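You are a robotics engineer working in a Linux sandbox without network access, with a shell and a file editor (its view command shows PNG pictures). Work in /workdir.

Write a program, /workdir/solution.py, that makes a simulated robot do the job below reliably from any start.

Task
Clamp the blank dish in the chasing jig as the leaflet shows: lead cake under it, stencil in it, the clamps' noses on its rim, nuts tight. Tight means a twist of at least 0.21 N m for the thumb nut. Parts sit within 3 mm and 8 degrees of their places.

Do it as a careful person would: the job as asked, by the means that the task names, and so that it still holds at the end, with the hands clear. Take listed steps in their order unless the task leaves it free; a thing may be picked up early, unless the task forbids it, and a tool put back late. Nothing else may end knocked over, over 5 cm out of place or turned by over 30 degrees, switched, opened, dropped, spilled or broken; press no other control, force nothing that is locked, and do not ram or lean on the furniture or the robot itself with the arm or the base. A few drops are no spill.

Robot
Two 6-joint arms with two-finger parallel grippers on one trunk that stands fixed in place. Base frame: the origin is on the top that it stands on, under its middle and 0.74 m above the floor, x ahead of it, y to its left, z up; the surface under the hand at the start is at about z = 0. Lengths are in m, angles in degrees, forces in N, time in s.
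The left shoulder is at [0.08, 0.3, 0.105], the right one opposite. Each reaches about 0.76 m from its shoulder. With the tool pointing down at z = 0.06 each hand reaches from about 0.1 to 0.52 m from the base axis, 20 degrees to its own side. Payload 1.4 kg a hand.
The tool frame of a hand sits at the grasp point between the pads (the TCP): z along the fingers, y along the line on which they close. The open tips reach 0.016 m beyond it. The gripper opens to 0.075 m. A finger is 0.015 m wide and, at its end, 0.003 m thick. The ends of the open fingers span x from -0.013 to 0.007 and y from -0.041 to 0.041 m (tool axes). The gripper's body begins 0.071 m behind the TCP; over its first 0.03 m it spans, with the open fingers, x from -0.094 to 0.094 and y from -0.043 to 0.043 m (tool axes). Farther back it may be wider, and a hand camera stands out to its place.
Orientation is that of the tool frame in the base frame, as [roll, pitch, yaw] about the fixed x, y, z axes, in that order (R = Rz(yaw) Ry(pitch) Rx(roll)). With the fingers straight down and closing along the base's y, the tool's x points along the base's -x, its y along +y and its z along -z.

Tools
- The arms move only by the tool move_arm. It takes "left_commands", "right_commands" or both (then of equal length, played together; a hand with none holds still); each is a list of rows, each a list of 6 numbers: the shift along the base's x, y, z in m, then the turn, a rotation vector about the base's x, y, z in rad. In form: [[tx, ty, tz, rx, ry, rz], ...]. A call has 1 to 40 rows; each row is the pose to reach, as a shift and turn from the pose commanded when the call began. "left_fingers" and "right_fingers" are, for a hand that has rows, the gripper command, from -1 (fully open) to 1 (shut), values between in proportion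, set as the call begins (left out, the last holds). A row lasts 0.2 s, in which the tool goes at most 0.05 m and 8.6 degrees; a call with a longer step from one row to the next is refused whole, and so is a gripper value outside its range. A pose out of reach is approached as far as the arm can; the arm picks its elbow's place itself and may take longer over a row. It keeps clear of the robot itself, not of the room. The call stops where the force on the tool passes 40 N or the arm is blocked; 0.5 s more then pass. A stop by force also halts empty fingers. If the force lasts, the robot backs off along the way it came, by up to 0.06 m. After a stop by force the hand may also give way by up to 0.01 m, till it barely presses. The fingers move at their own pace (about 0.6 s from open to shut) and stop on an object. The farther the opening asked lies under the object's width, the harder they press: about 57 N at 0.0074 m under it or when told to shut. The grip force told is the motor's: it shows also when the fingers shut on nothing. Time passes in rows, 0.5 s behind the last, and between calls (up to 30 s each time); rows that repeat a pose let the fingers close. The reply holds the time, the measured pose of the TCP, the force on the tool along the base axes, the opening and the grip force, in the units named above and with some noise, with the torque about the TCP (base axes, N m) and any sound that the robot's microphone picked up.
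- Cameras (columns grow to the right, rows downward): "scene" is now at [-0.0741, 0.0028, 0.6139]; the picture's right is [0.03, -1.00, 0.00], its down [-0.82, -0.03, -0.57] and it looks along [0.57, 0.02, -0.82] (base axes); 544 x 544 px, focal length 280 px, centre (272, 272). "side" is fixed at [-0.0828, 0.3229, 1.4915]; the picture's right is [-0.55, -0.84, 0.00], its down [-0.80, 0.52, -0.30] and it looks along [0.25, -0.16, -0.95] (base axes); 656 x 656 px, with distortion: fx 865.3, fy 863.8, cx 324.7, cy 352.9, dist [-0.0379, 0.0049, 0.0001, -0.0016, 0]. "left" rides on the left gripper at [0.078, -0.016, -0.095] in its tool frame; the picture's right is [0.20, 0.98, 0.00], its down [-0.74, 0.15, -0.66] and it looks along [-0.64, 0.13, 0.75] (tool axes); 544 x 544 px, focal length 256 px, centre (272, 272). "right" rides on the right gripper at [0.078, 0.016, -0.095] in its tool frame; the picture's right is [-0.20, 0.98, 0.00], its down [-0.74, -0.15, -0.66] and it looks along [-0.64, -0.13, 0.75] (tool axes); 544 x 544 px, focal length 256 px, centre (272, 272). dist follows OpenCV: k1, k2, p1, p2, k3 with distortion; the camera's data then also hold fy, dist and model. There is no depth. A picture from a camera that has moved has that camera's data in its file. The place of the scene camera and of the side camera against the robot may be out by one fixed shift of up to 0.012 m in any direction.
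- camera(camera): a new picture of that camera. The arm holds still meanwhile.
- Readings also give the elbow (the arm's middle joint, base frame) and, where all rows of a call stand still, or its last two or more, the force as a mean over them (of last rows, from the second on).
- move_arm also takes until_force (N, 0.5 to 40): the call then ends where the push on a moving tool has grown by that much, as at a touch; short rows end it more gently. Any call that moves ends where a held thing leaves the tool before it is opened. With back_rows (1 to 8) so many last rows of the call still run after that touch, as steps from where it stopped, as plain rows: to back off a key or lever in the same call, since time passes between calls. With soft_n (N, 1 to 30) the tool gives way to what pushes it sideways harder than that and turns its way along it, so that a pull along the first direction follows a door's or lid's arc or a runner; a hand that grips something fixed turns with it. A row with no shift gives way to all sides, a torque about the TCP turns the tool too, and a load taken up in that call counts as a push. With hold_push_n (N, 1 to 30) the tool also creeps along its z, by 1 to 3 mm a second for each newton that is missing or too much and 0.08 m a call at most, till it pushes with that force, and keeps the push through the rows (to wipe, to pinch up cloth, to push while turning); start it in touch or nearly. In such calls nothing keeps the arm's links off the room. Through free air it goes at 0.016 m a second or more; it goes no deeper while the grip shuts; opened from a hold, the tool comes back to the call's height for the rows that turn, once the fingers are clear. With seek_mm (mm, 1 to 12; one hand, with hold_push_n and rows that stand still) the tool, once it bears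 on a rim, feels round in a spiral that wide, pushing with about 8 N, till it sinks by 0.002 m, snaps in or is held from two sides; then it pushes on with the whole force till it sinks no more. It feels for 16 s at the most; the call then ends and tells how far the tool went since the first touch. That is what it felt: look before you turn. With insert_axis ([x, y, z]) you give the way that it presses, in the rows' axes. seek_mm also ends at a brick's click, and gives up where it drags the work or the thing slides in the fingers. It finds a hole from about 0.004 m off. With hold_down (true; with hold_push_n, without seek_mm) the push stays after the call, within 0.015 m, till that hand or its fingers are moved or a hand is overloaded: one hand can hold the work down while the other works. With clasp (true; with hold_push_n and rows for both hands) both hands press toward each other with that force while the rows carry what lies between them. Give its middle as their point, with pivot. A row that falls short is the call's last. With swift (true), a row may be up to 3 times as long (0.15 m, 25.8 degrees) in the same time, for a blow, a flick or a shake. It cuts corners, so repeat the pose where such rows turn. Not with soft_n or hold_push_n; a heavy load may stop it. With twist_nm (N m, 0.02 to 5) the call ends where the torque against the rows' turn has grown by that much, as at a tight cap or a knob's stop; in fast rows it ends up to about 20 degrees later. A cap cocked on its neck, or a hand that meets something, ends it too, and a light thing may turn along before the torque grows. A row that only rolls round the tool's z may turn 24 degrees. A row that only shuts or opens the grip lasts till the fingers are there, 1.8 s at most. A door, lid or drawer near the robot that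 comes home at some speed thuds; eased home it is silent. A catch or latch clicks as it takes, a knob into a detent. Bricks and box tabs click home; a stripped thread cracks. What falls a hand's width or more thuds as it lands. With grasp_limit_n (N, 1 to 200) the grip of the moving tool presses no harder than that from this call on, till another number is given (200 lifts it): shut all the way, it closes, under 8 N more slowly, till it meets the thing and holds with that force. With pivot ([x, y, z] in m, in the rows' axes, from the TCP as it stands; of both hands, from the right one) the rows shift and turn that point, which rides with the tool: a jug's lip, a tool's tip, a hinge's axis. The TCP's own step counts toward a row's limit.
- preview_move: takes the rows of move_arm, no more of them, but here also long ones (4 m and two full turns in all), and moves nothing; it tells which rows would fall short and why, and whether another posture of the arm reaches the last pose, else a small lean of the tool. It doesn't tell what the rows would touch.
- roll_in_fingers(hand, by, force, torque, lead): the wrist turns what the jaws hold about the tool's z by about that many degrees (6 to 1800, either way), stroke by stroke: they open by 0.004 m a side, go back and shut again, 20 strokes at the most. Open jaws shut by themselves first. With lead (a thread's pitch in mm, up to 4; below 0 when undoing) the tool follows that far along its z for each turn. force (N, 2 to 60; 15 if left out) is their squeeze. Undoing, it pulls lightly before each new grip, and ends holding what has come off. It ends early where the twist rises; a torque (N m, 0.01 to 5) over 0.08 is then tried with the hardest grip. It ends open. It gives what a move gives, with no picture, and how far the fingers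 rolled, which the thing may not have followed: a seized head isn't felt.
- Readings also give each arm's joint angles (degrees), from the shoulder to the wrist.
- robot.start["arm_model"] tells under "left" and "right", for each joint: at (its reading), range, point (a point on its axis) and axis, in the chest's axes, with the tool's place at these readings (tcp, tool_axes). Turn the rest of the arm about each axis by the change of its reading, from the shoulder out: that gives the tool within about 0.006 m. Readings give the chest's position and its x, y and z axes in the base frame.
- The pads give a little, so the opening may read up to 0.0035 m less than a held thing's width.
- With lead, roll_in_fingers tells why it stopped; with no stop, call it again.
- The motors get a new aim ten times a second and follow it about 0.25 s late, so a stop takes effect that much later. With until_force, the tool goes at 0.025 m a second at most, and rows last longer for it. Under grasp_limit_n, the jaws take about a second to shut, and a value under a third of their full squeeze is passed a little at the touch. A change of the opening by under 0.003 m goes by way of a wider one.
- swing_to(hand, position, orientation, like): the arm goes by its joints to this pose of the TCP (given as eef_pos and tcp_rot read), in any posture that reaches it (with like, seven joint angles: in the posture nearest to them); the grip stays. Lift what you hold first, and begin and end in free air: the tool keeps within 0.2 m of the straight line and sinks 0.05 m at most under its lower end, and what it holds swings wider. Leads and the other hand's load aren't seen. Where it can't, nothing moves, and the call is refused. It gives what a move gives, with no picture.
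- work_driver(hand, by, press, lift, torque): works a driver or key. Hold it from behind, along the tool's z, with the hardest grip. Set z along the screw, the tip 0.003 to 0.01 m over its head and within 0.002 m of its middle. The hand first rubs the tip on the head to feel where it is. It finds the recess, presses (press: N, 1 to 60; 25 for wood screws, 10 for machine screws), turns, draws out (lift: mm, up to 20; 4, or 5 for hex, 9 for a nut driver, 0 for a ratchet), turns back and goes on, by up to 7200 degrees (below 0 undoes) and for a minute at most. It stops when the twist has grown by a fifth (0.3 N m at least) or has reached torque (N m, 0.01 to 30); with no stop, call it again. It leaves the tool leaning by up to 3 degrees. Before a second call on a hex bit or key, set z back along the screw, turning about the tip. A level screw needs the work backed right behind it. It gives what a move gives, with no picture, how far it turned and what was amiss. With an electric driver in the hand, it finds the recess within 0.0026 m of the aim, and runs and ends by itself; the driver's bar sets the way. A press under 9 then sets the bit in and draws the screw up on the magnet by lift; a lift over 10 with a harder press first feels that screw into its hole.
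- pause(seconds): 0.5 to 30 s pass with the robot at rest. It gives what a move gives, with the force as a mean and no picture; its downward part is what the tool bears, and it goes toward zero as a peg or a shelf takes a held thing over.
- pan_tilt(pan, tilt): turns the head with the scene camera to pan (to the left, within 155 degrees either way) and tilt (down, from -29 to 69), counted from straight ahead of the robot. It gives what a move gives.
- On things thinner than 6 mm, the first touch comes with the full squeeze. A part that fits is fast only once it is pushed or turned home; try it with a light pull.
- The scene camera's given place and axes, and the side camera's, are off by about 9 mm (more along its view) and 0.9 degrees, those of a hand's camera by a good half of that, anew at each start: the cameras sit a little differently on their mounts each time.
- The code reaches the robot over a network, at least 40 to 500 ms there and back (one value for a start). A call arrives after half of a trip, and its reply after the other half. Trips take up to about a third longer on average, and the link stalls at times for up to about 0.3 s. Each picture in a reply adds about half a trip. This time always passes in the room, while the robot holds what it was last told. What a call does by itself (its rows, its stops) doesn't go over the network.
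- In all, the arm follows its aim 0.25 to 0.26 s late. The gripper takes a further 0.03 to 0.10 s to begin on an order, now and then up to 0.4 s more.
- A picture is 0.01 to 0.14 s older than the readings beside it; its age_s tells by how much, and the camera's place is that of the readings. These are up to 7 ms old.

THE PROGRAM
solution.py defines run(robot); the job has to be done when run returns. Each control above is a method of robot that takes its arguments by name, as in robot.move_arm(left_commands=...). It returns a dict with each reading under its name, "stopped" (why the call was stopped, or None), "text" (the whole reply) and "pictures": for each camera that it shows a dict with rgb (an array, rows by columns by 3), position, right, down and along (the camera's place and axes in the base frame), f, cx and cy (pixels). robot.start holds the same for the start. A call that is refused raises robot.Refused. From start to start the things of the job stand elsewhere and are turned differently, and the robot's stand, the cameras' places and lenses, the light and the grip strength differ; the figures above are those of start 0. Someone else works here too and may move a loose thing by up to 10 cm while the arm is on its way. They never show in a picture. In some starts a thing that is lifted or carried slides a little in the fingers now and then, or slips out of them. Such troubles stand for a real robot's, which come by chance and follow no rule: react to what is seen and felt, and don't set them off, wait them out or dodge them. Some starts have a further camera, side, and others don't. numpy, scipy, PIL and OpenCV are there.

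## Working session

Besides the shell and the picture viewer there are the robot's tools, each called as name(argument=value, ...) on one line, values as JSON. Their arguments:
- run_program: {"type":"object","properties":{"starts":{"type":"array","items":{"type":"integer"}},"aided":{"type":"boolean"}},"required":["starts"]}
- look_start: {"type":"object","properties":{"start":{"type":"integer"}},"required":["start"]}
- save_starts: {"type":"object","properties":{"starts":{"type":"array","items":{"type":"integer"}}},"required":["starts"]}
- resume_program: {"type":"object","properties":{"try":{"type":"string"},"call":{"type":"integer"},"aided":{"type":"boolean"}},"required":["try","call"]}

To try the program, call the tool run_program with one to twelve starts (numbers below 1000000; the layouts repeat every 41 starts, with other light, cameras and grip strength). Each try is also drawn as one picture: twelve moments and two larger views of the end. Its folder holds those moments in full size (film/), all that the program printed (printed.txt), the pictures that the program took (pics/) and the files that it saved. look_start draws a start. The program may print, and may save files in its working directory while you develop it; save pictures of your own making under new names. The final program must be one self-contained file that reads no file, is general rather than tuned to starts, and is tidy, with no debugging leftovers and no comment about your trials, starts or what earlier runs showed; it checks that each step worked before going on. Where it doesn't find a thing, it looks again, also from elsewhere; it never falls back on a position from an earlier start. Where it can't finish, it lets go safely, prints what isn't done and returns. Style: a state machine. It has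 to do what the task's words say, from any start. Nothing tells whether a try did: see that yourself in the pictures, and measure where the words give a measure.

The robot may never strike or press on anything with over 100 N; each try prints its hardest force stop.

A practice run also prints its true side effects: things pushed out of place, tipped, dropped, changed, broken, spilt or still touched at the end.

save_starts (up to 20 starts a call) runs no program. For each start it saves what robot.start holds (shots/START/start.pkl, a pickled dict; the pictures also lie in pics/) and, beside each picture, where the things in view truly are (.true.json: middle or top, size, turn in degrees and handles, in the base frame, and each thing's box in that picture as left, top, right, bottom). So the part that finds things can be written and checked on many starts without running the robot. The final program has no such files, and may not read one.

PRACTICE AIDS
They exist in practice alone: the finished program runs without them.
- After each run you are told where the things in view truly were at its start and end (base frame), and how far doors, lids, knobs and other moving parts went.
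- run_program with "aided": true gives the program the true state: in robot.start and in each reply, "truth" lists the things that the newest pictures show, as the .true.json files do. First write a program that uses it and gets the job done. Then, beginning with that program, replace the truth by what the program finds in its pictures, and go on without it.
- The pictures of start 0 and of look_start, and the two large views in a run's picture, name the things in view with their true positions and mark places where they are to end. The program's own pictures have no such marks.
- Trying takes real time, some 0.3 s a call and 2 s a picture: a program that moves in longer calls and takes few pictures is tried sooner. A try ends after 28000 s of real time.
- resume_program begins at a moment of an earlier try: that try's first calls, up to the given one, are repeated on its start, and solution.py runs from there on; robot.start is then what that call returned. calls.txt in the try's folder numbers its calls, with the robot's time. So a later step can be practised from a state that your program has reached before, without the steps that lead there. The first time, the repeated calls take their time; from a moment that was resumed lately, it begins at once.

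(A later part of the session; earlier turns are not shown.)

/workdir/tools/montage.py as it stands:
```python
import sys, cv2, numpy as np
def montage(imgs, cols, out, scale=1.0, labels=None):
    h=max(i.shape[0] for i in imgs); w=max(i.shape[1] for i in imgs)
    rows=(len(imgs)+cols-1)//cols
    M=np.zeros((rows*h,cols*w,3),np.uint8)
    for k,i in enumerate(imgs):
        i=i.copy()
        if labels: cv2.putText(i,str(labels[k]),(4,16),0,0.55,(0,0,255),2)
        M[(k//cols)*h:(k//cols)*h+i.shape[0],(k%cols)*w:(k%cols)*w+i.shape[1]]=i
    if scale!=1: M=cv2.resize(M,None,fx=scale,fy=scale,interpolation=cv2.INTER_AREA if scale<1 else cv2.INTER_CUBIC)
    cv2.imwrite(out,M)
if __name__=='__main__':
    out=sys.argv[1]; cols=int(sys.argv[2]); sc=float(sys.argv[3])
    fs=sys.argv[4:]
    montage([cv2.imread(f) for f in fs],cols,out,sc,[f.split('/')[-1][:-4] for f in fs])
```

View /workdir/v/a.png

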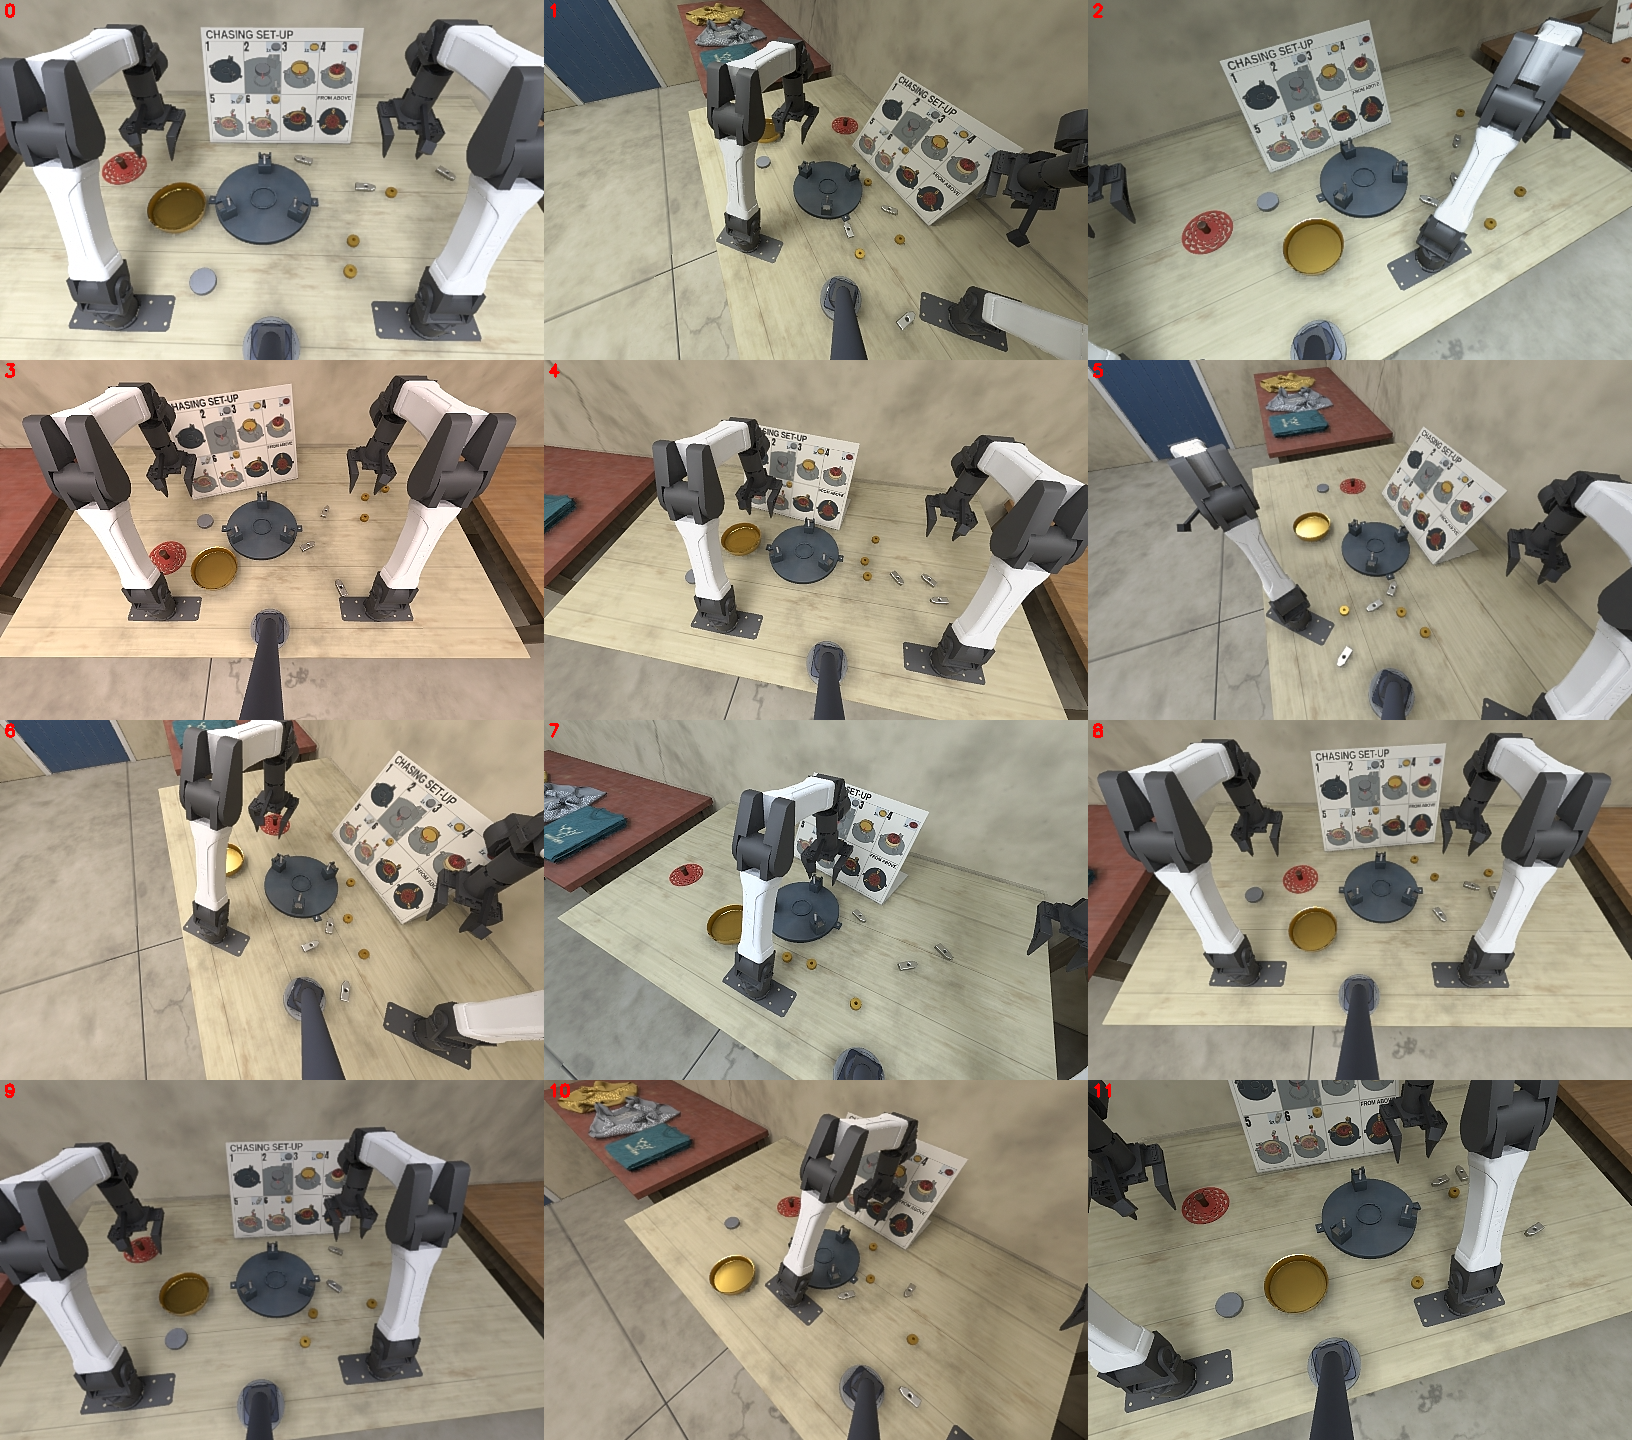

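View /workdir/v/b.png

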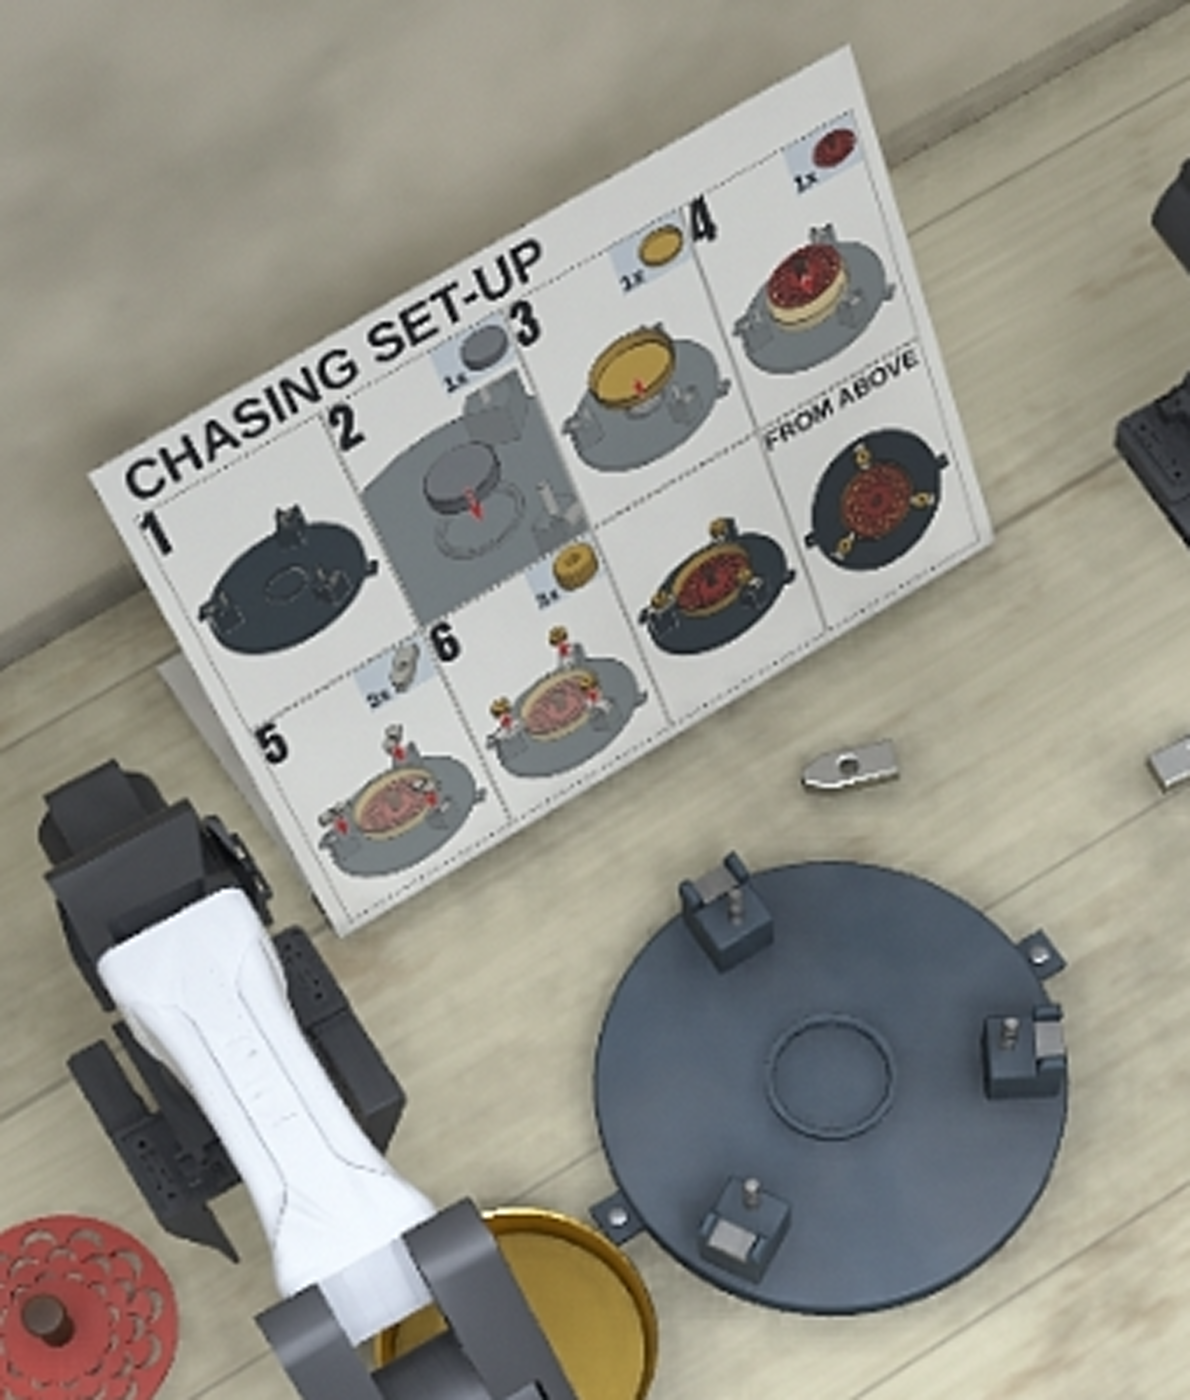

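```bash
cd /workdir; python3 - <<'E'
import json,glob,pickle,numpy as np
for i in range(31):
    th={}
    for f in glob.glob(f'shots/{i}/pics/*.true.json'):
        for t in json.load(open(f))['things']:
            th[(t['name'],tuple(t['centre']))]=t
    s=pickle.load(open(f'shots/{i}/start.pkl','rb'))
    print(i,'cams',list(s['pictures']),'head',s.get('head pan, tilt'),'f',s['pictures']['scene']['f'],s['pictures']['left']['f'], 'L',s['left_eef_pos'],'R',s['right_eef_pos'])
    o=''
    for k in sorted(th):
        t=th[k]; o+=f" {k[0].split()[-1][:4]}{list(k[1][:2])}"+(f"{t['yaw']:.0f}" if 'leaf' in k[0] else '')
    print('   ',o)
    print('    ',{k[0].split()[-1][:4]:(th[k]['size'],th[k]['foot_top_z'][0]) for k in sorted(th) if 'leaf' not in k[0]})
E
```

```text
0 cams ['scene', 'right', 'left', 'side'] head [1.9, 55.2] f 280.3 256.5 L [0.3978, 0.2938, 0.1038] R [0.3972, -0.2942, 0.1234]
     dish[0.301, 0.239] leaf[0.642, -0.009]-89 cake[0.123, 0.148] sten[0.441, 0.428] clam[0.383, -0.237] clam[0.436, -0.465] clam[0.478, -0.076] nut[0.153, -0.165] nut[0.226, -0.182] nut[0.367, -0.3]
     {'dish': ([0.14, 0.138, 0.031], 0.0), 'cake': ([0.056, 0.056, 0.014], 0.0), 'sten': ([0.121, 0.121, 0.036], 0.0), 'clam': ([0.051, 0.02, 0.012], 0.0), 'nut': ([0.028, 0.028, 0.015], 0.0)}
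1 cams ['scene', 'right', 'left', 'side'] head [19.4, 56.1] f 208.1 256.5 L [0.3982, 0.2938, 0.136] R [0.3098, -0.2933, 0.1803]
     dish[0.52, 0.483] leaf[0.506, -0.112]-131 cake[0.361, 0.411] sten[0.694, 0.172] clam[0.014, -0.168] clam[0.198, 0.027] clam[0.314, -0.081] nut[0.134, -0.023] nut[0.219, -0.127] nut[0.402, 0.008]
     {'dish': ([0.14, 0.138, 0.031], 0.0), 'cake': ([0.056, 0.056, 0.014], 0.0), 'sten': ([0.121, 0.121, 0.036], 0.0), 'clam': ([0.051, 0.02, 0.012], 0.0), 'nut': ([0.028, 0.028, 0.015], 0.0)}
2 cams ['scene', 'right', 'left', 'side'] head [-26.6, 54.4] f 280.5 256.5 L [0.3973, 0.2931, 0.1129] R [0.1873, -0.6304, 0.1163]
     dish[0.204, -0.071] cake[0.385, -0.011] sten[0.372, 0.148] clam[0.192, -0.39] clam[0.214, -0.494] clam[0.336, -0.597] nut[0.064, -0.484] nut[0.102, -0.625] nut[0.437, -0.695]
     {'dish': ([0.14, 0.138, 0.031], 0.0), 'cake': ([0.056, 0.056, 0.014], 0.0), 'sten': ([0.121, 0.121, 0.036], 0.0), 'clam': ([0.051, 0.02, 0.012], 0.0), 'nut': ([0.028, 0.028, 0.015], 0.0)}
3 cams ['scene', 'right', 'left', 'side'] head [0.2, 62.6] f 203.9 256.5 L [0.397, 0.2934, 0.1129] R [0.399, -0.2932, 0.1212]
     dish[0.177, 0.169] leaf[0.616, 0.118]-74 cake[0.363, 0.231] sten[0.223, 0.335] clam[0.12, -0.209] clam[0.263, -0.124] clam[0.408, -0.199] nut[0.378, -0.334] nut[0.475, -0.357] nut[0.517, -0.443]
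     {'dish': ([0.14, 0.138, 0.031], 0.0), 'cake': ([0.056, 0.056, 0.014], 0.0), 'sten': ([0.121, 0.121, 0.036], 0.0), 'clam': ([0.051, 0.02, 0.012], 0.0), 'nut': ([0.028, 0.028, 0.015], 0.0)}
4 cams ['scene', 'right', 'left', 'side'] head [10.7, 54.5] f 206.0 256.5 L [0.3969, 0.2931, 0.1133] R [0.3989, -0.2945, 0.1216]
     dish[0.344, 0.363] leaf[0.591, 0.211]-99 cake[0.177, 0.463] sten[0.487, 0.588] clam[0.234, -0.315] clam[0.289, -0.193] clam[0.301, -0.293] nut[0.278, -0.095] nut[0.336, -0.084] nut[0.438, -0.119]
     {'dish': ([0.14, 0.138, 0.031], 0.0), 'cake': ([0.056, 0.056, 0.014], 0.0), 'sten': ([0.121, 0.121, 0.036], 0.0), 'clam': ([0.051, 0.02, 0.012], 0.0), 'nut': ([0.028, 0.028, 0.015], 0.0)}
5 cams ['scene', 'right', 'left', 'side'] head [26.1, 51.5] f 222.7 256.5 L [0.1866, 0.6306, 0.1111] R [0.3891, -0.2181, 0.1215]
     dish[0.38, 0.464] leaf[0.627, 0.09]-133 cake[0.617, 0.564] sten[0.699, 0.452] clam[0.027, 0.135] clam[0.189, 0.121] clam[0.268, 0.094] nut[0.137, 0.195] nut[0.177, -0.035] nut[0.205, 0.043]
     {'dish': ([0.14, 0.138, 0.031], 0.0), 'cake': ([0.056, 0.056, 0.014], 0.0), 'sten': ([0.121, 0.121, 0.036], 0.0), 'clam': ([0.051, 0.02, 0.012], 0.0), 'nut': ([0.028, 0.028, 0.015], 0.0)}
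6 cams ['scene', 'right', 'left', 'side'] head [25.5, 62.6] f 213.3 256.5 L [0.398, 0.2932, 0.1164] R [0.2994, -0.2427, 0.1245]
     dish[0.301, 0.418] leaf[0.541, -0.099]-131 cake[0.641, 0.454] sten[0.561, 0.343] clam[0.068, -0.092] clam[0.145, 0.033] clam[0.229, 0.003] nut[0.186, -0.111] nut[0.275, -0.039] nut[0.411, -0.01]
     {'dish': ([0.14, 0.138, 0.031], 0.0), 'cake': ([0.056, 0.056, 0.014], 0.0), 'sten': ([0.121, 0.121, 0.036], 0.0), 'clam': ([0.051, 0.02, 0.012], 0.0), 'nut': ([0.028, 0.028, 0.015], 0.0)}
7 cams ['scene', 'right', 'left', 'side'] head [28.4, 50.8] f 237.1 256.5 L [0.3976, 0.2924, 0.1128] R [0.3985, -0.2928, 0.1212]
     dish[0.177, 0.487] leaf[0.615, 0.291]-102 cake[0.435, 0.574] sten[0.283, 0.806] clam[0.301, -0.027] clam[0.39, -0.106] clam[0.398, 0.153] nut[0.137, 0.059] nut[0.166, 0.279] nut[0.18, 0.208]
     {'dish': ([0.14, 0.138, 0.031], 0.0), 'cake': ([0.056, 0.056, 0.014], 0.0), 'sten': ([0.121, 0.121, 0.036], 0.0), 'clam': ([0.051, 0.02, 0.012], 0.0), 'nut': ([0.028, 0.028, 0.015], 0.0)}
8 cams ['scene', 'right', 'left', 'side'] head [-0.3, 61.2] f 214.2 256.5 L [0.3981, 0.2928, 0.113] R [0.3982, -0.2937, 0.1211]
     dish[0.184, 0.134] leaf[0.629, -0.065]-83 cake[0.312, 0.344] sten[0.382, 0.204] clam[0.241, -0.251] clam[0.323, -0.441] clam[0.352, -0.376] nut[0.388, -0.257] nut[0.408, -0.448] nut[0.467, -0.197]
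     {'dish': ([0.14, 0.138, 0.031], 0.0), 'cake': ([0.056, 0.056, 0.014], 0.0), 'sten': ([0.121, 0.121, 0.036], 0.0), 'clam': ([0.051, 0.02, 0.012], 0.0), 'nut': ([0.028, 0.028, 0.015], 0.0)}
9 cams ['scene', 'right', 'left', 'side'] head [-5.1, 54.1] f 234.2 256.5 L [0.3977, 0.2932, 0.1127] R [0.3981, -0.2932, 0.1212]
     dish[0.308, 0.198] leaf[0.628, -0.157]-91 cake[0.178, 0.209] sten[0.514, 0.371] clam[0.302, -0.246] clam[0.444, -0.29] nut[0.136, -0.125] nut[0.215, -0.163] nut[0.229, -0.34]
     {'dish': ([0.14, 0.138, 0.031], 0.0), 'cake': ([0.056, 0.056, 0.014], 0.0), 'sten': ([0.121, 0.121, 0.036], 0.0), 'clam': ([0.051, 0.02, 0.012], 0.0), 'nut': ([0.028, 0.028, 0.015], 0.0)}
10 cams ['scene', 'right', 'left', 'side'] head [43.8, 57.9] f 212.4 256.5 L [0.3974, 0.293, 0.1058] R [0.3984, -0.2937, 0.1233]
     dish[-0.021, 0.489] leaf[0.551, 0.351]-90 cake[0.115, 0.694] sten[0.338, 0.598] clam[0.07, -0.096] clam[0.174, 0.183] clam[0.32, 0.049] nut[0.193, -0.033] nut[0.271, 0.162] nut[0.385, 0.231]
     {'dish': ([0.14, 0.138, 0.031], 0.0), 'cake': ([0.056, 0.056, 0.014], 0.0), 'sten': ([0.121, 0.121, 0.036], 0.0), 'clam': ([0.051, 0.02, 0.012], 0.0), 'nut': ([0.028, 0.028, 0.015], 0.0)}
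11 cams ['scene', 'right', 'left', 'side'] head [-15.6, 65.3] f 268.7 256.5 L [0.3958, 0.2935, 0.1162] R [0.398, -0.2939, 0.121]
     dish[0.191, 0.041] leaf[0.65, -0.123]-93 cake[0.187, 0.193] sten[0.488, 0.235] clam[0.184, -0.562] clam[0.399, -0.395] clam[0.411, -0.466] nut[0.126, -0.223] nut[0.151, -0.398] nut[0.349, -0.415]
     {'dish': ([0.14, 0.138, 0.031], 0.0), 'cake': ([0.056, 0.056, 0.014], 0.0), 'sten': ([0.121, 0.121, 0.036], 0.0), 'clam': ([0.051, 0.02, 0.012], 0.0), 'nut': ([0.028, 0.028, 0.015], 0.0)}
12 cams ['scene', 'right', 'left', 'side'] head [37.5, 57.1] f 231.3 256.5 L [0.3982, 0.2931, 0.1133] R [0.3986, -0.2944, 0.1212]
     dish[0.339, 0.575] leaf[0.573, 0.45]-83 cake[0.084, 0.494] sten[0.183, 0.73] clam[0.218, 0.162] clam[0.295, 0.025] clam[0.448, 0.129] nut[0.15, 0.114] nut[0.314, -0.067] nut[0.341, 0.151]
     {'dish': ([0.14, 0.138, 0.031], 0.0), 'cake': ([0.056, 0.056, 0.014], 0.0), 'sten': ([0.121, 0.121, 0.036], 0.0), 'clam': ([0.051, 0.02, 0.012], 0.0), 'nut': ([0.028, 0.028, 0.015], 0.0)}
13 cams ['scene', 'right', 'left', 'side'] head [27.0, 58.0] f 220.7 256.5 L [0.398, 0.2934, 0.113] R [0.3987, -0.2945, 0.1215]
     dish[0.154, 0.456] leaf[0.558, 0.176]-88 cake[0.123, 0.681] sten[0.319, 0.532] clam[0.106, 0.059] clam[0.179, -0.194] clam[0.26, -0.025] nut[0.157, -0.079] nut[0.338, -0.066] nut[0.428, -0.17]
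     {'dish': ([0.14, 0.138, 0.031], 0.0), 'cake': ([0.056, 0.056, 0.014], 0.0), 'sten': ([0.121, 0.121, 0.036], 0.0), 'clam': ([0.051, 0.02, 0.012], 0.0), 'nut': ([0.028, 0.028, 0.015], 0.0)}
14 cams ['scene', 'right', 'left', 'side'] head [4.8, 56.8] f 227.1 256.5 L [0.3984, 0.2938, 0.1131] R [0.3984, -0.2934, 0.1218]
     dish[0.428, 0.234] leaf[0.647, 0.095]-93 cake[0.319, 0.456] sten[0.56, 0.441] clam[0.154, -0.015] clam[0.188, -0.343] clam[0.31, -0.252] nut[0.323, -0.139] nut[0.463, -0.224] nut[0.472, -0.064]
     {'dish': ([0.14, 0.138, 0.031], 0.0), 'cake': ([0.056, 0.056, 0.014], 0.0), 'sten': ([0.121, 0.121, 0.036], 0.0), 'clam': ([0.051, 0.02, 0.012], 0.0), 'nut': ([0.028, 0.028, 0.015], 0.0)}
15 cams ['scene', 'right', 'left', 'side'] head [22.9, 59.5] f 218.1 256.5 L [0.3975, 0.2933, 0.1152] R [0.3062, -0.2937, 0.124]
     dish[0.462, 0.492] leaf[0.535, -0.052]-140 cake[0.558, 0.612] sten[0.767, 0.321] clam[-0.021, 0.107] clam[0.251, 0.081] clam[0.377, 0.039] nut[0.138, 0.244] nut[0.172, -0.035] nut[0.341, 0.009]
     {'dish': ([0.14, 0.138, 0.031], 0.0), 'cake': ([0.056, 0.056, 0.014], 0.0), 'sten': ([0.121, 0.121, 0.036], 0.0), 'clam': ([0.051, 0.02, 0.012], 0.0), 'nut': ([0.028, 0.028, 0.015], 0.0)}
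16 cams ['scene', 'right', 'left', 'side'] head [15.1, 59.4] f 246.8 256.5 L [0.398, 0.293, 0.1164] R [0.3067, -0.2944, 0.1242]
     dish[0.317, 0.437] leaf[0.555, -0.036]-136 cake[0.455, 0.271] sten[0.664, 0.401] clam[0.07, -0.085] clam[0.101, 0.034] clam[0.264, -0.209] nut[0.126, -0.05] nut[0.195, -0.059] nut[0.294, -0.018]
     {'dish': ([0.14, 0.138, 0.031], 0.0), 'cake': ([0.056, 0.056, 0.014], 0.0), 'sten': ([0.121, 0.121, 0.036], 0.0), 'clam': ([0.051, 0.02, 0.012], 0.0), 'nut': ([0.028, 0.028, 0.015], 0.0)}
17 cams ['scene', 'right', 'left', 'side'] head [24.8, 59.6] f 273.7 256.5 L [0.3977, 0.2932, 0.1131] R [0.3979, -0.2941, 0.121]
     dish[0.285, 0.412] leaf[0.599, 0.224]-94 cake[0.125, 0.626] sten[0.267, 0.629] clam[0.088, 0.133] clam[0.27, -0.09] clam[0.337, -0.142] nut[0.151, -0.235] nut[0.161, 0.084] nut[0.349, -0.221]
     {'dish': ([0.14, 0.138, 0.031], 0.0), 'cake': ([0.056, 0.056, 0.014], 0.0), 'sten': ([0.121, 0.121, 0.036], 0.0), 'clam': ([0.051, 0.02, 0.012], 0.0), 'nut': ([0.028, 0.028, 0.015], 0.0)}
18 cams ['scene', 'right', 'left', 'side'] head [10.4, 57.9] f 210.5 256.5 L [0.3972, 0.293, 0.1137] R [0.3984, -0.2932, 0.1219]
     dish[0.211, 0.317] leaf[0.576, 0.021]-86 cake[0.29, 0.494] sten[0.45, 0.481] clam[0.06, -0.083] clam[0.378, -0.334] clam[0.407, -0.246] nut[0.201, -0.288] nut[0.333, -0.053] nut[0.392, -0.152]
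     {'dish': ([0.14, 0.138, 0.031], 0.0), 'cake': ([0.056, 0.056, 0.014], 0.0), 'sten': ([0.121, 0.121, 0.036], 0.0), 'clam': ([0.051, 0.02, 0.012], 0.0), 'nut': ([0.028, 0.028, 0.015], 0.0)}
19 cams ['scene', 'right', 'left', 'side'] head [-11.3, 61.6] f 238.0 256.5 L [0.3978, 0.2928, 0.1128] R [0.3976, -0.2946, 0.1215]
     dish[0.189, 0.071] leaf[0.625, -0.251]-92 cake[0.242, 0.209] sten[0.457, 0.075] clam[0.319, -0.383] clam[0.375, -0.424] clam[0.541, -0.573] nut[0.133, -0.368] nut[0.167, -0.069] nut[0.454, -0.384]
     {'dish': ([0.14, 0.138, 0.031], 0.0), 'cake': ([0.056, 0.056, 0.014], 0.0), 'sten': ([0.121, 0.121, 0.036], 0.0), 'clam': ([0.051, 0.02, 0.012], 0.0), 'nut': ([0.028, 0.028, 0.015], 0.0)}
20 cams ['scene', 'right', 'left', 'side'] head [16.1, 54.4] f 221.0 256.5 L [0.3981, 0.2931, 0.1155] R [0.3882, -0.2213, 0.1228]
     dish[0.396, 0.429] leaf[0.657, 0.059]-146 cake[0.485, 0.589] sten[0.751, 0.47] clam[0.156, 0.121] clam[0.179, 0.331] clam[0.231, 0.168] nut[0.167, -0.206] nut[0.2, -0.087] nut[0.352, -0.091]
     {'dish': ([0.14, 0.138, 0.031], 0.0), 'cake': ([0.056, 0.056, 0.014], 0.0), 'sten': ([0.121, 0.121, 0.036], 0.0), 'clam': ([0.051, 0.02, 0.012], 0.0), 'nut': ([0.028, 0.028, 0.015], 0.0)}
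21 cams ['scene', 'right', 'left', 'side'] head [13.0, 54.8] f 235.4 256.5 L [0.3986, 0.2934, 0.1121] R [0.3978, -0.2934, 0.1212]
     dish[0.207, 0.34] leaf[0.606, 0.106]-98 cake[0.355, 0.509] sten[0.586, 0.497] clam[0.131, -0.182] clam[0.364, -0.259] clam[0.542, -0.177] nut[0.199, 0.047] nut[0.363, -0.199] nut[0.372, -0.076]
     {'dish': ([0.14, 0.138, 0.031], 0.0), 'cake': ([0.056, 0.056, 0.014], 0.0), 'sten': ([0.121, 0.121, 0.036], 0.0), 'clam': ([0.051, 0.02, 0.012], 0.0), 'nut': ([0.028, 0.028, 0.015], 0.0)}
22 cams ['scene', 'right', 'left', 'side'] head [33.8, 56.8] f 234.9 256.5 L [0.3986, 0.2934, 0.1212] R [0.3979, -0.2934, 0.1216]
     dish[0.128, 0.478] leaf[0.592, 0.276]-90 cake[0.168, 0.702] sten[0.388, 0.611] clam[0.179, 0.153] clam[0.308, 0.053] clam[0.471, 0.022] nut[0.238, -0.104] nut[0.292, 0.153] nut[0.453, 0.179]
     {'dish': ([0.14, 0.138, 0.031], 0.0), 'cake': ([0.056, 0.056, 0.014], 0.0), 'sten': ([0.121, 0.121, 0.036], 0.0), 'clam': ([0.051, 0.02, 0.012], 0.0), 'nut': ([0.028, 0.028, 0.015], 0.0)}
23 cams ['scene', 'right', 'left', 'side'] head [12.9, 51.6] f 227.4 256.5 L [0.3973, 0.2935, 0.1176] R [0.3066, -0.2932, 0.1256]
     dish[0.313, 0.433] leaf[0.52, -0.063]-120 cake[0.561, 0.388] sten[0.694, 0.259] clam[0.162, 0.02] clam[0.228, -0.176] clam[0.252, -0.019] nut[0.061, 0.071] nut[0.159, 0.201] nut[0.168, -0.093]
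     {'dish': ([0.14, 0.138, 0.031], 0.0), 'cake': ([0.056, 0.056, 0.014], 0.0), 'sten': ([0.121, 0.121, 0.036], 0.0), 'clam': ([0.051, 0.02, 0.012], 0.0), 'nut': ([0.028, 0.028, 0.015], 0.0)}
24 cams ['scene', 'right', 'left', 'side'] head [1.8, 57.6] f 256.1 256.5 L [0.3984, 0.2938, 0.1079] R [0.3981, -0.2935, 0.1212]
     dish[0.398, 0.227] leaf[0.635, -0.1]-82 cake[0.262, 0.462] sten[0.471, 0.413] clam[0.169, 0.013] clam[0.212, -0.073] clam[0.329, -0.206] nut[0.225, -0.416] nut[0.371, -0.314] nut[0.396, -0.245]
     {'dish': ([0.14, 0.138, 0.031], 0.0), 'cake': ([0.056, 0.056, 0.014], 0.0), 'sten': ([0.121, 0.121, 0.036], 0.0), 'clam': ([0.051, 0.02, 0.012], 0.0), 'nut': ([0.028, 0.028, 0.015], 0.0)}
25 cams ['scene', 'right', 'left', 'side'] head [5.1, 44.7] f 256.4 256.5 L [0.398, 0.294, 0.1134] R [0.399, -0.2933, 0.1216]
     dish[0.403, 0.275] leaf[0.632, 0.076]-86 cake[0.231, 0.393] sten[0.579, 0.481] clam[0.251, -0.127] clam[0.397, -0.155] clam[0.465, -0.236] nut[0.286, -0.307] nut[0.291, -0.221] nut[0.373, -0.38]
     {'dish': ([0.14, 0.138, 0.031], 0.0), 'cake': ([0.056, 0.056, 0.014], 0.0), 'sten': ([0.121, 0.121, 0.036], 0.0), 'clam': ([0.051, 0.02, 0.012], 0.0), 'nut': ([0.028, 0.028, 0.015], 0.0)}
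26 cams ['scene', 'right', 'left', 'side'] head [28.8, 54.7] f 274.8 256.5 L [0.3983, 0.2927, 0.1133] R [0.3993, -0.2943, 0.1213]
     dish[0.375, 0.44] leaf[0.626, 0.13]-94 cake[0.058, 0.608] sten[0.513, 0.658] clam[0.109, 0.121] clam[0.389, -0.02] clam[0.494, -0.14] nut[0.254, -0.09] nut[0.374, 0.069] nut[0.469, 0.107]
     {'dish': ([0.14, 0.138, 0.031], 0.0), 'cake': ([0.056, 0.056, 0.014], 0.0), 'sten': ([0.121, 0.121, 0.036], 0.0), 'clam': ([0.051, 0.02, 0.012], 0.0), 'nut': ([0.028, 0.028, 0.015], 0.0)}
27 cams ['scene', 'right', 'left', 'side'] head [29.6, 65.1] f 280.7 256.5 L [0.399, 0.293, 0.1197] R [0.3982, -0.2934, 0.1121]
     dish[0.107, 0.472] leaf[0.663, 0.209]-92 cake[0.15, 0.204] sten[0.286, 0.558] clam[0.134, -0.185] clam[0.174, 0.108] clam[0.456, 0.122] nut[0.217, -0.04] nut[0.398, 0.031] nut[0.428, -0.043]
     {'dish': ([0.14, 0.138, 0.031], 0.0), 'cake': ([0.056, 0.056, 0.014], 0.0), 'sten': ([0.121, 0.121, 0.036], 0.0), 'clam': ([0.051, 0.02, 0.012], 0.0), 'nut': ([0.028, 0.028, 0.015], 0.0)}
28 cams ['scene', 'right', 'left', 'side'] head [31.5, 51.6] f 204.7 256.5 L [0.3946, 0.2926, 0.1147] R [0.3976, -0.2934, 0.1209]
     dish[0.137, 0.474] leaf[0.624, 0.264]-93 cake[0.27, 0.737] sten[0.439, 0.61] clam[0.101, 0.057] clam[0.134, 0.217] clam[0.355, 0.114] nut[0.291, 0.031] nut[0.404, -0.121] nut[0.448, 0.129]
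     {'dish': ([0.14, 0.138, 0.031], 0.0), 'cake': ([0.056, 0.056, 0.014], 0.0), 'sten': ([0.121, 0.121, 0.036], 0.0), 'clam': ([0.051, 0.02, 0.012], 0.0), 'nut': ([0.028, 0.028, 0.015], 0.0)}
29 cams ['scene', 'right', 'left', 'side'] head [17.7, 56.1] f 241.6 256.5 L [0.3978, 0.2937, 0.1135] R [0.3983, -0.2935, 0.1221]
     dish[0.287, 0.324] leaf[0.616, 0.147]-88 cake[0.141, 0.475] sten[0.569, 0.49] clam[0.137, 0.139] clam[0.303, -0.135] clam[0.465, -0.216] nut[0.214, -0.208] nut[0.402, -0.12] nut[0.471, -0.011]
     {'dish': ([0.14, 0.138, 0.031], 0.0), 'cake': ([0.056, 0.056, 0.014], 0.0), 'sten': ([0.121, 0.121, 0.036], 0.0), 'clam': ([0.051, 0.02, 0.012], 0.0), 'nut': ([0.028, 0.028, 0.015], 0.0)}
30 cams ['scene', 'right', 'left', 'side'] head [10.0, 61.5] f 211.2 256.5 L [0.3981, 0.2934, 0.1129] R [0.3984, -0.2935, 0.1211]
     dish[0.23, 0.265] leaf[0.629, 0.102]-98 cake[0.167, 0.468] sten[0.39, 0.478] clam[0.134, 0.014] clam[0.443, -0.094] clam[0.476, -0.386] nut[0.221, -0.181] nut[0.299, -0.172] nut[0.41, -0.179]
     {'dish': ([0.14, 0.138, 0.031], 0.0), 'cake': ([0.056, 0.056, 0.014], 0.0), 'sten': ([0.121, 0.121, 0.036], 0.0), 'clam': ([0.051, 0.02, 0.012], 0.0), 'nut': ([0.028, 0.028, 0.015], 0.0)}
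```

look_start(start=5)

```text
t: 0.0
left_eef_pos: [0.1866, 0.6306, 0.1111]
left_tcp_rot: [179.7, -0.4, -178.8]
left_contact_force: [1.2, 1.2, 0.2]
left_torque: [0.0, 0.02, 0.0]
left_gripper_width: 0.075
left_finger_force: 0.1
left_joint angles: [-62.5, 22.4, 0.0, 81.0, 76.6, 90.5, -61.4]
left_elbow: [0.1175, 0.4078, 0.3498]
right_eef_pos: [0.3891, -0.2181, 0.1215]
right_tcp_rot: [179.5, -1.0, 179.0]
right_contact_force: [-0.1, -0.4, -0.9]
right_torque: [0.03, -0.02, -0.02]
right_gripper_width: 0.0748
right_finger_force: 0.1
right_joint angles: [12.0, 25.6, 0.0, 74.1, 81.2, 89.3, 13.0]
right_elbow: [0.1907, -0.2726, 0.3442]
chest position: [-0.0001, 0.0001, 0.1049]
chest axes: [[1.0, 0.0, 0.0], [0.0, 1.0, 0.0], [0.0, 0.0, 1.0]]
head pan, tilt: [26.1, 51.5]
pictures: runs/003_start5/pics/000_scene.png, runs/003_start5/pics/000_right.png, runs/003_start5/pics/000_left.png, runs/003_start5/pics/000_side.png
```

```bash
cd /workdir; cat > tools/kin0.py <<'E'
import pickle, numpy as np
from scipy.spatial.transform import Rotation as Ro
np.set_printoptions(precision=4,suppress=True)
for st in (0,5,2):
  s=pickle.load(open(f'shots/{st}/start.pkl','rb'))
  for h in ('left','right'):
    m=s['arm_model'][h]
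    at=np.radians(m['at']); P=np.array(m['point']); A=np.array(m['axis']); 
    # bring to zero config
    T=np.eye(4); pts=[];axs=[]
    for i in range(7):
        p=T[:3,:3]@P[i]+T[:3,3]; a=T[:3,:3]@A[i]
        pts.append(p);axs.append(a)
        if np.linalg.norm(A[i])==0: continue
        target=np.radians(90) if i==5 else 0
        R=Ro.from_rotvec(A[i]/np.linalg.norm(A[i])*(target-at[i])).as_matrix()
        M=np.eye(4);M[:3,:3]=R;M[:3,3]=P[i]-R@P[i]
        T=T@M
    print(st,h,m['range'])
    for p,a in zip(pts,axs): print('  ',p,a)
    print('  tcp',T[:3,:3]@m['tcp']+T[:3,3]); print(T[:3,:3]@np.array(m['tool_axes']).T)
E
python3 tools/kin0.py | head -60; ls runs runs/*
```

```text
0 left [[-148.0, 173.0], [-88.0, 118.0], [0.0, 0.0], [2.0, 175.0], [-88.0, 88.0], [2.0, 178.0], [-118.0, 118.0]]
   [ 0.06    0.3    -0.0409] [ 0.  0. -1.]
   [0.08 0.3  0.  ] [0. 1. 0.]
   [0.08 0.3  0.  ] [0. 0. 0.]
   [0.08   0.3    0.2641] [ 0.  1. -0.]
   [0.02   0.3    0.5091] [0. 1. 0.]
   [-0.0194  0.3001  0.5831] [-1.     -0.     -0.0001]
   [0.02   0.3001 0.6184] [ 0.0001 -0.     -1.    ]
  tcp [0.064  0.3    0.7494]
[[ 1.      0.0001 -0.0001]
 [-0.0001  1.      0.    ]
 [ 0.0001  0.      1.    ]]
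0 right [[-148.0, 173.0], [-88.0, 118.0], [0.0, 0.0], [2.0, 175.0], [-88.0, 88.0], [2.0, 178.0], [-118.0, 118.0]]
   [ 0.06   -0.3    -0.0409] [0. 0. 1.]
   [ 0.08 -0.3   0.  ] [-0.  1.  0.]
   [ 0.08 -0.3   0.  ] [0. 0. 0.]
   [ 0.08  -0.3    0.264] [-0.  1.  0.]
   [ 0.0201 -0.3     0.509 ] [-0.  1.  0.]
   [-0.0194 -0.3     0.583 ] [ 1.     -0.     -0.0001]
   [ 0.02   -0.3     0.6183] [0.0001 0.     1.    ]
  tcp [ 0.0641 -0.2999  0.7492]
[[ 1.      0.      0.0001]
 [-0.      1.      0.    ]
 [-0.0001 -0.0001  1.    ]]
5 left [[-148.0, 173.0], [-88.0, 118.0], [0.0, 0.0], [2.0, 175.0], [-88.0, 88.0], [2.0, 178.0], [-118.0, 118.0]]
   [ 0.06    0.3    -0.0409] [ 0.  0. -1.]
   [0.0799 0.3    0.    ] [0.0001 1.     0.    ]
   [0.0799 0.3    0.    ] [0. 0. 0.]
   [0.08   0.2999 0.2641] [0.0001 1.     0.    ]
   [0.02   0.3    0.5091] [ 0.0001  1.     -0.    ]
   [-0.0195  0.3     0.5832] [-1.      0.0001 -0.0001]
   [0.02   0.3    0.6184] [ 0.0001  0.     -1.    ]
  tcp [0.064  0.3    0.7494]
[[ 1.      0.0002 -0.0001]
 [-0.0001  1.     -0.    ]
 [ 0.0001  0.0001  1.    ]]
5 right [[-148.0, 173.0], [-88.0, 118.0], [0.0, 0.0], [2.0, 175.0], [-88.0, 88.0], [2.0, 178.0], [-118.0, 118.0]]
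   [ 0.06   -0.3    -0.0409] [0. 0. 1.]
   [ 0.08 -0.3   0.  ] [0.0001 1.     0.    ]
   [ 0.08 -0.3   0.  ] [0. 0. 0.]
   [ 0.08  -0.3    0.264] [0.0001 1.     0.    ]
   [ 0.02  -0.3    0.509] [0.0001 1.     0.    ]
   [-0.0196 -0.3     0.5829] [ 1.     -0.0001  0.0001]
   [ 0.02   -0.3     0.6182] [-0.  0.  1.]
  tcp [ 0.064  -0.3     0.7492]
[[ 1.      0.0002 -0.    ]
 [-0.0002  1.      0.    ]
 [ 0.0001 -0.0001  1.    ]]
2 left [[-148.0, 173.0], [-88.0, 118.0], [0.0, 0.0], [2.0, 175.0], [-88.0, 88.0], [2.0, 178.0], [-118.0, 118.0]]
   [ 0.06    0.3    -0.0409] [ 0.  0. -1.]
   [ 0.08  0.3  -0.  ] [-0.0001  1.      0.    ]
   [0.08 0.3  0.  ] [0. 0. 0.]
   [0.08  0.3   0.264] [-0.0001  1.     -0.    ]
   [0.02   0.3    0.5091] [-0.0001  1.      0.    ]
   [-0.0195  0.3     0.583 ] [-1.     -0.0001  0.0001]
   [0.02   0.3    0.6184] [ 0.  0. -1.]
  tcp [0.0639 0.3    0.7493]
[[ 1.     -0.0001 -0.    ]
 [ 0.0001  1.     -0.    ]
 [ 0.      0.      1.    ]]
runs:
003_start5

runs/003_start5:
pics
```

View /workdir/runs/003_start5/pics/000_side.png

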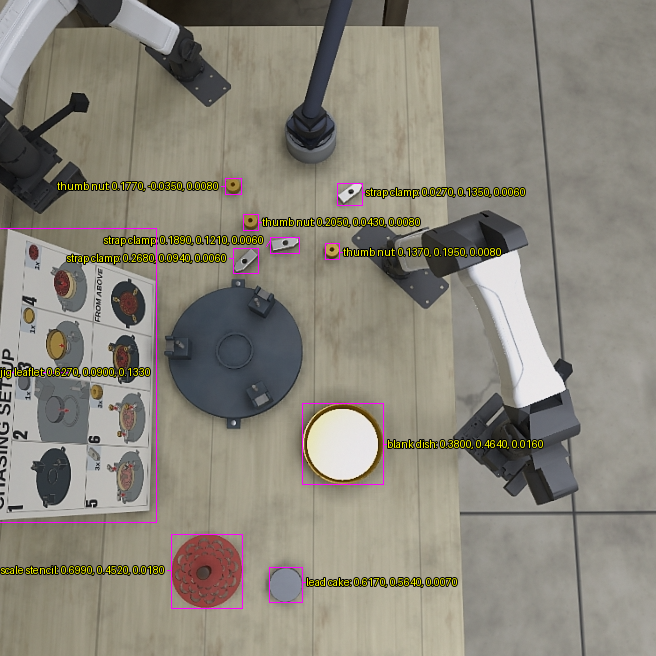

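```bash
cd /workdir; cat > tools/lib0.py <<'E'
import numpy as np, cv2, pickle, json, time
from scipy.spatial.transform import Rotation as Ro
SIDE={'left':1.0,'right':-1.0}
def rx(a): return Ro.from_rotvec([a,0,0]).as_matrix()
def ry(a): return Ro.from_rotvec([0,a,0]).as_matrix()
def rz(a): return Ro.from_rotvec([0,0,a]).as_matrix()
L1=0.264; L2=np.hypot(0.06,0.245); BEND=np.arctan2(0.06,0.245); L3=0.074; TOOL=np.array([0.044,0,0.1663])
def q_from(hand,j):
    s=-SIDE[hand]; j=np.radians(j)
    return np.array([s*j[0],j[1],j[3],j[4],s*(j[5]-np.pi/2),s*j[6]])
def fk(hand,q):
    r=0.02+L1*np.sin(q[1])+L2*np.sin(q[1]+q[2]-BEND)+L3*np.sin(q[1]+q[2]+q[3])
    z=0.105+L1*np.cos(q[1])+L2*np.cos(q[1]+q[2]-BEND)+L3*np.cos(q[1]+q[2]+q[3])
    R=rz(q[0])@ry(q[1]+q[2]+q[3])@rx(q[4])@rz(q[5])
    return np.array([0.06+r*np.cos(q[0]),0.3*SIDE[hand]+r*np.sin(q[0]),z])+R@TOOL,R
def ik(hand,p,R):
    w=np.asarray(p)-R@TOOL-[0.06,0.3*SIDE[hand],0.105]
    q1=np.arctan2(w[1],w[0]); M=rz(-q1)@R
    q5=np.arcsin(np.clip(-M[1,2],-1,1)); phi=np.arctan2(M[0,2],M[2,2])%(2*np.pi); q6=np.arctan2(M[1,0],M[1,1])
    r=np.hypot(w[0],w[1])-0.02-L3*np.sin(phi); z=w[2]-L3*np.cos(phi)
    c=(r*r+z*z-L1*L1-L2*L2)/(2*L1*L2)
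    if abs(c)>1: return None
    e=np.arccos(c); q2=np.arctan2(r,z)-np.arctan2(L2*np.sin(e),L1+L2*np.cos(e))
    return np.array([q1,q2,e+BEND,phi-q2-e-BEND,q5,q6])
def rpy(r): return Ro.from_euler('xyz',r,degrees=True).as_matrix()
def camR(c): return np.array([c['right'],c['down'],c['along']],float)
def proj(c,P):
    X=(np.asarray(P,float)-c['position'])@camR(c).T
    x=X[...,0]/X[...,2]; y=X[...,1]/X[...,2]
    if 'dist' in c:
        k1,k2,p1,p2,k3=c['dist']; r2=x*x+y*y; g=1+k1*r2+k2*r2*r2+k3*r2**3
        x,y=x*g+2*p1*x*y+p2*(r2+2*x*x), y*g+p1*(r2+2*y*y)+2*p2*x*y
    return np.stack([c['f']*x+c['cx'],c.get('fy',c['f'])*y+c['cy']],-1)
def topview(c,x0,x1,y0,y1,res,z=0):
    xs=np.arange(x1,x0,-res); ys=np.arange(y1,y0,-res)
    X,Y=np.meshgrid(xs,ys,indexing='ij')
    uv=proj(c,np.stack([X,Y,np.full_like(X,z)],-1)).astype(np.float32)
    return cv2.remap(c['rgb'],uv[...,0]-0.5,uv[...,1]-0.5,cv2.INTER_CUBIC)
E
python3 - <<'E'
import sys; sys.path.insert(0,'tools')
from lib0 import *
from montage import montage
np.set_printoptions(precision=4,suppress=True)
ims=[]
for st in range(31):
    s=pickle.load(open(f'shots/{st}/start.pkl','rb'))
    if st in (0,2,5):
      for h in SIDE:
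        q=q_from(h,s[h+'_joint angles']); p,R=fk(h,q)
        print(p-s[h+'_eef_pos'],np.degrees(Ro.from_matrix(R@rpy(s[h+'_tcp_rot']).T).as_rotvec()),np.degrees(ik(h,p,R)-q))
    im=topview(s['pictures']['side'],-0.1,0.85,-0.75,0.85,0.004)[...,::-1].copy()
    for h in (1,-1):
        cv2.circle(im,(int((0.85-0.3*h)/0.004),int((0.85-0.06)/0.004)),int(0.47/0.004),(0,255,0) if h>0 else (255,0,0),1)
    ims.append(im)
montage(ims[:16],4,'v/a.png',1.0,list(range(16)))
montage(ims[16:],4,'v/b.png',1.0,list(range(16,31)))
E
```

```text
[ 0.0003  0.0002 -0.0002] [0.0079 0.0126 0.0999] [-0. -0.  0. -0. -0. -0.]
[ 0.0001  0.0004 -0.0001] [0.0874 0.0093 0.0986] [-0. -0.  0. -0.  0. -0.]
[ 0.0002 -0.      0.    ] [ 0.0112 -0.0843 -0.0002] [-0. -0.  0. -0. -0. -0.]
[-0.     -0.0003  0.0005] [-0.0792  0.0048 -0.1007] [ 0.  0. -0.  0.  0.  0.]
[ 0.0003 -0.0001 -0.0004] [-0.0614  0.0378 -0.0986] [ 0. -0.  0.  0.  0.  0.]
[ 0.      0.0003 -0.    ] [-0.0198  0.0347 -0.0008] [-0. -0.  0. -0.  0.  0.]
```

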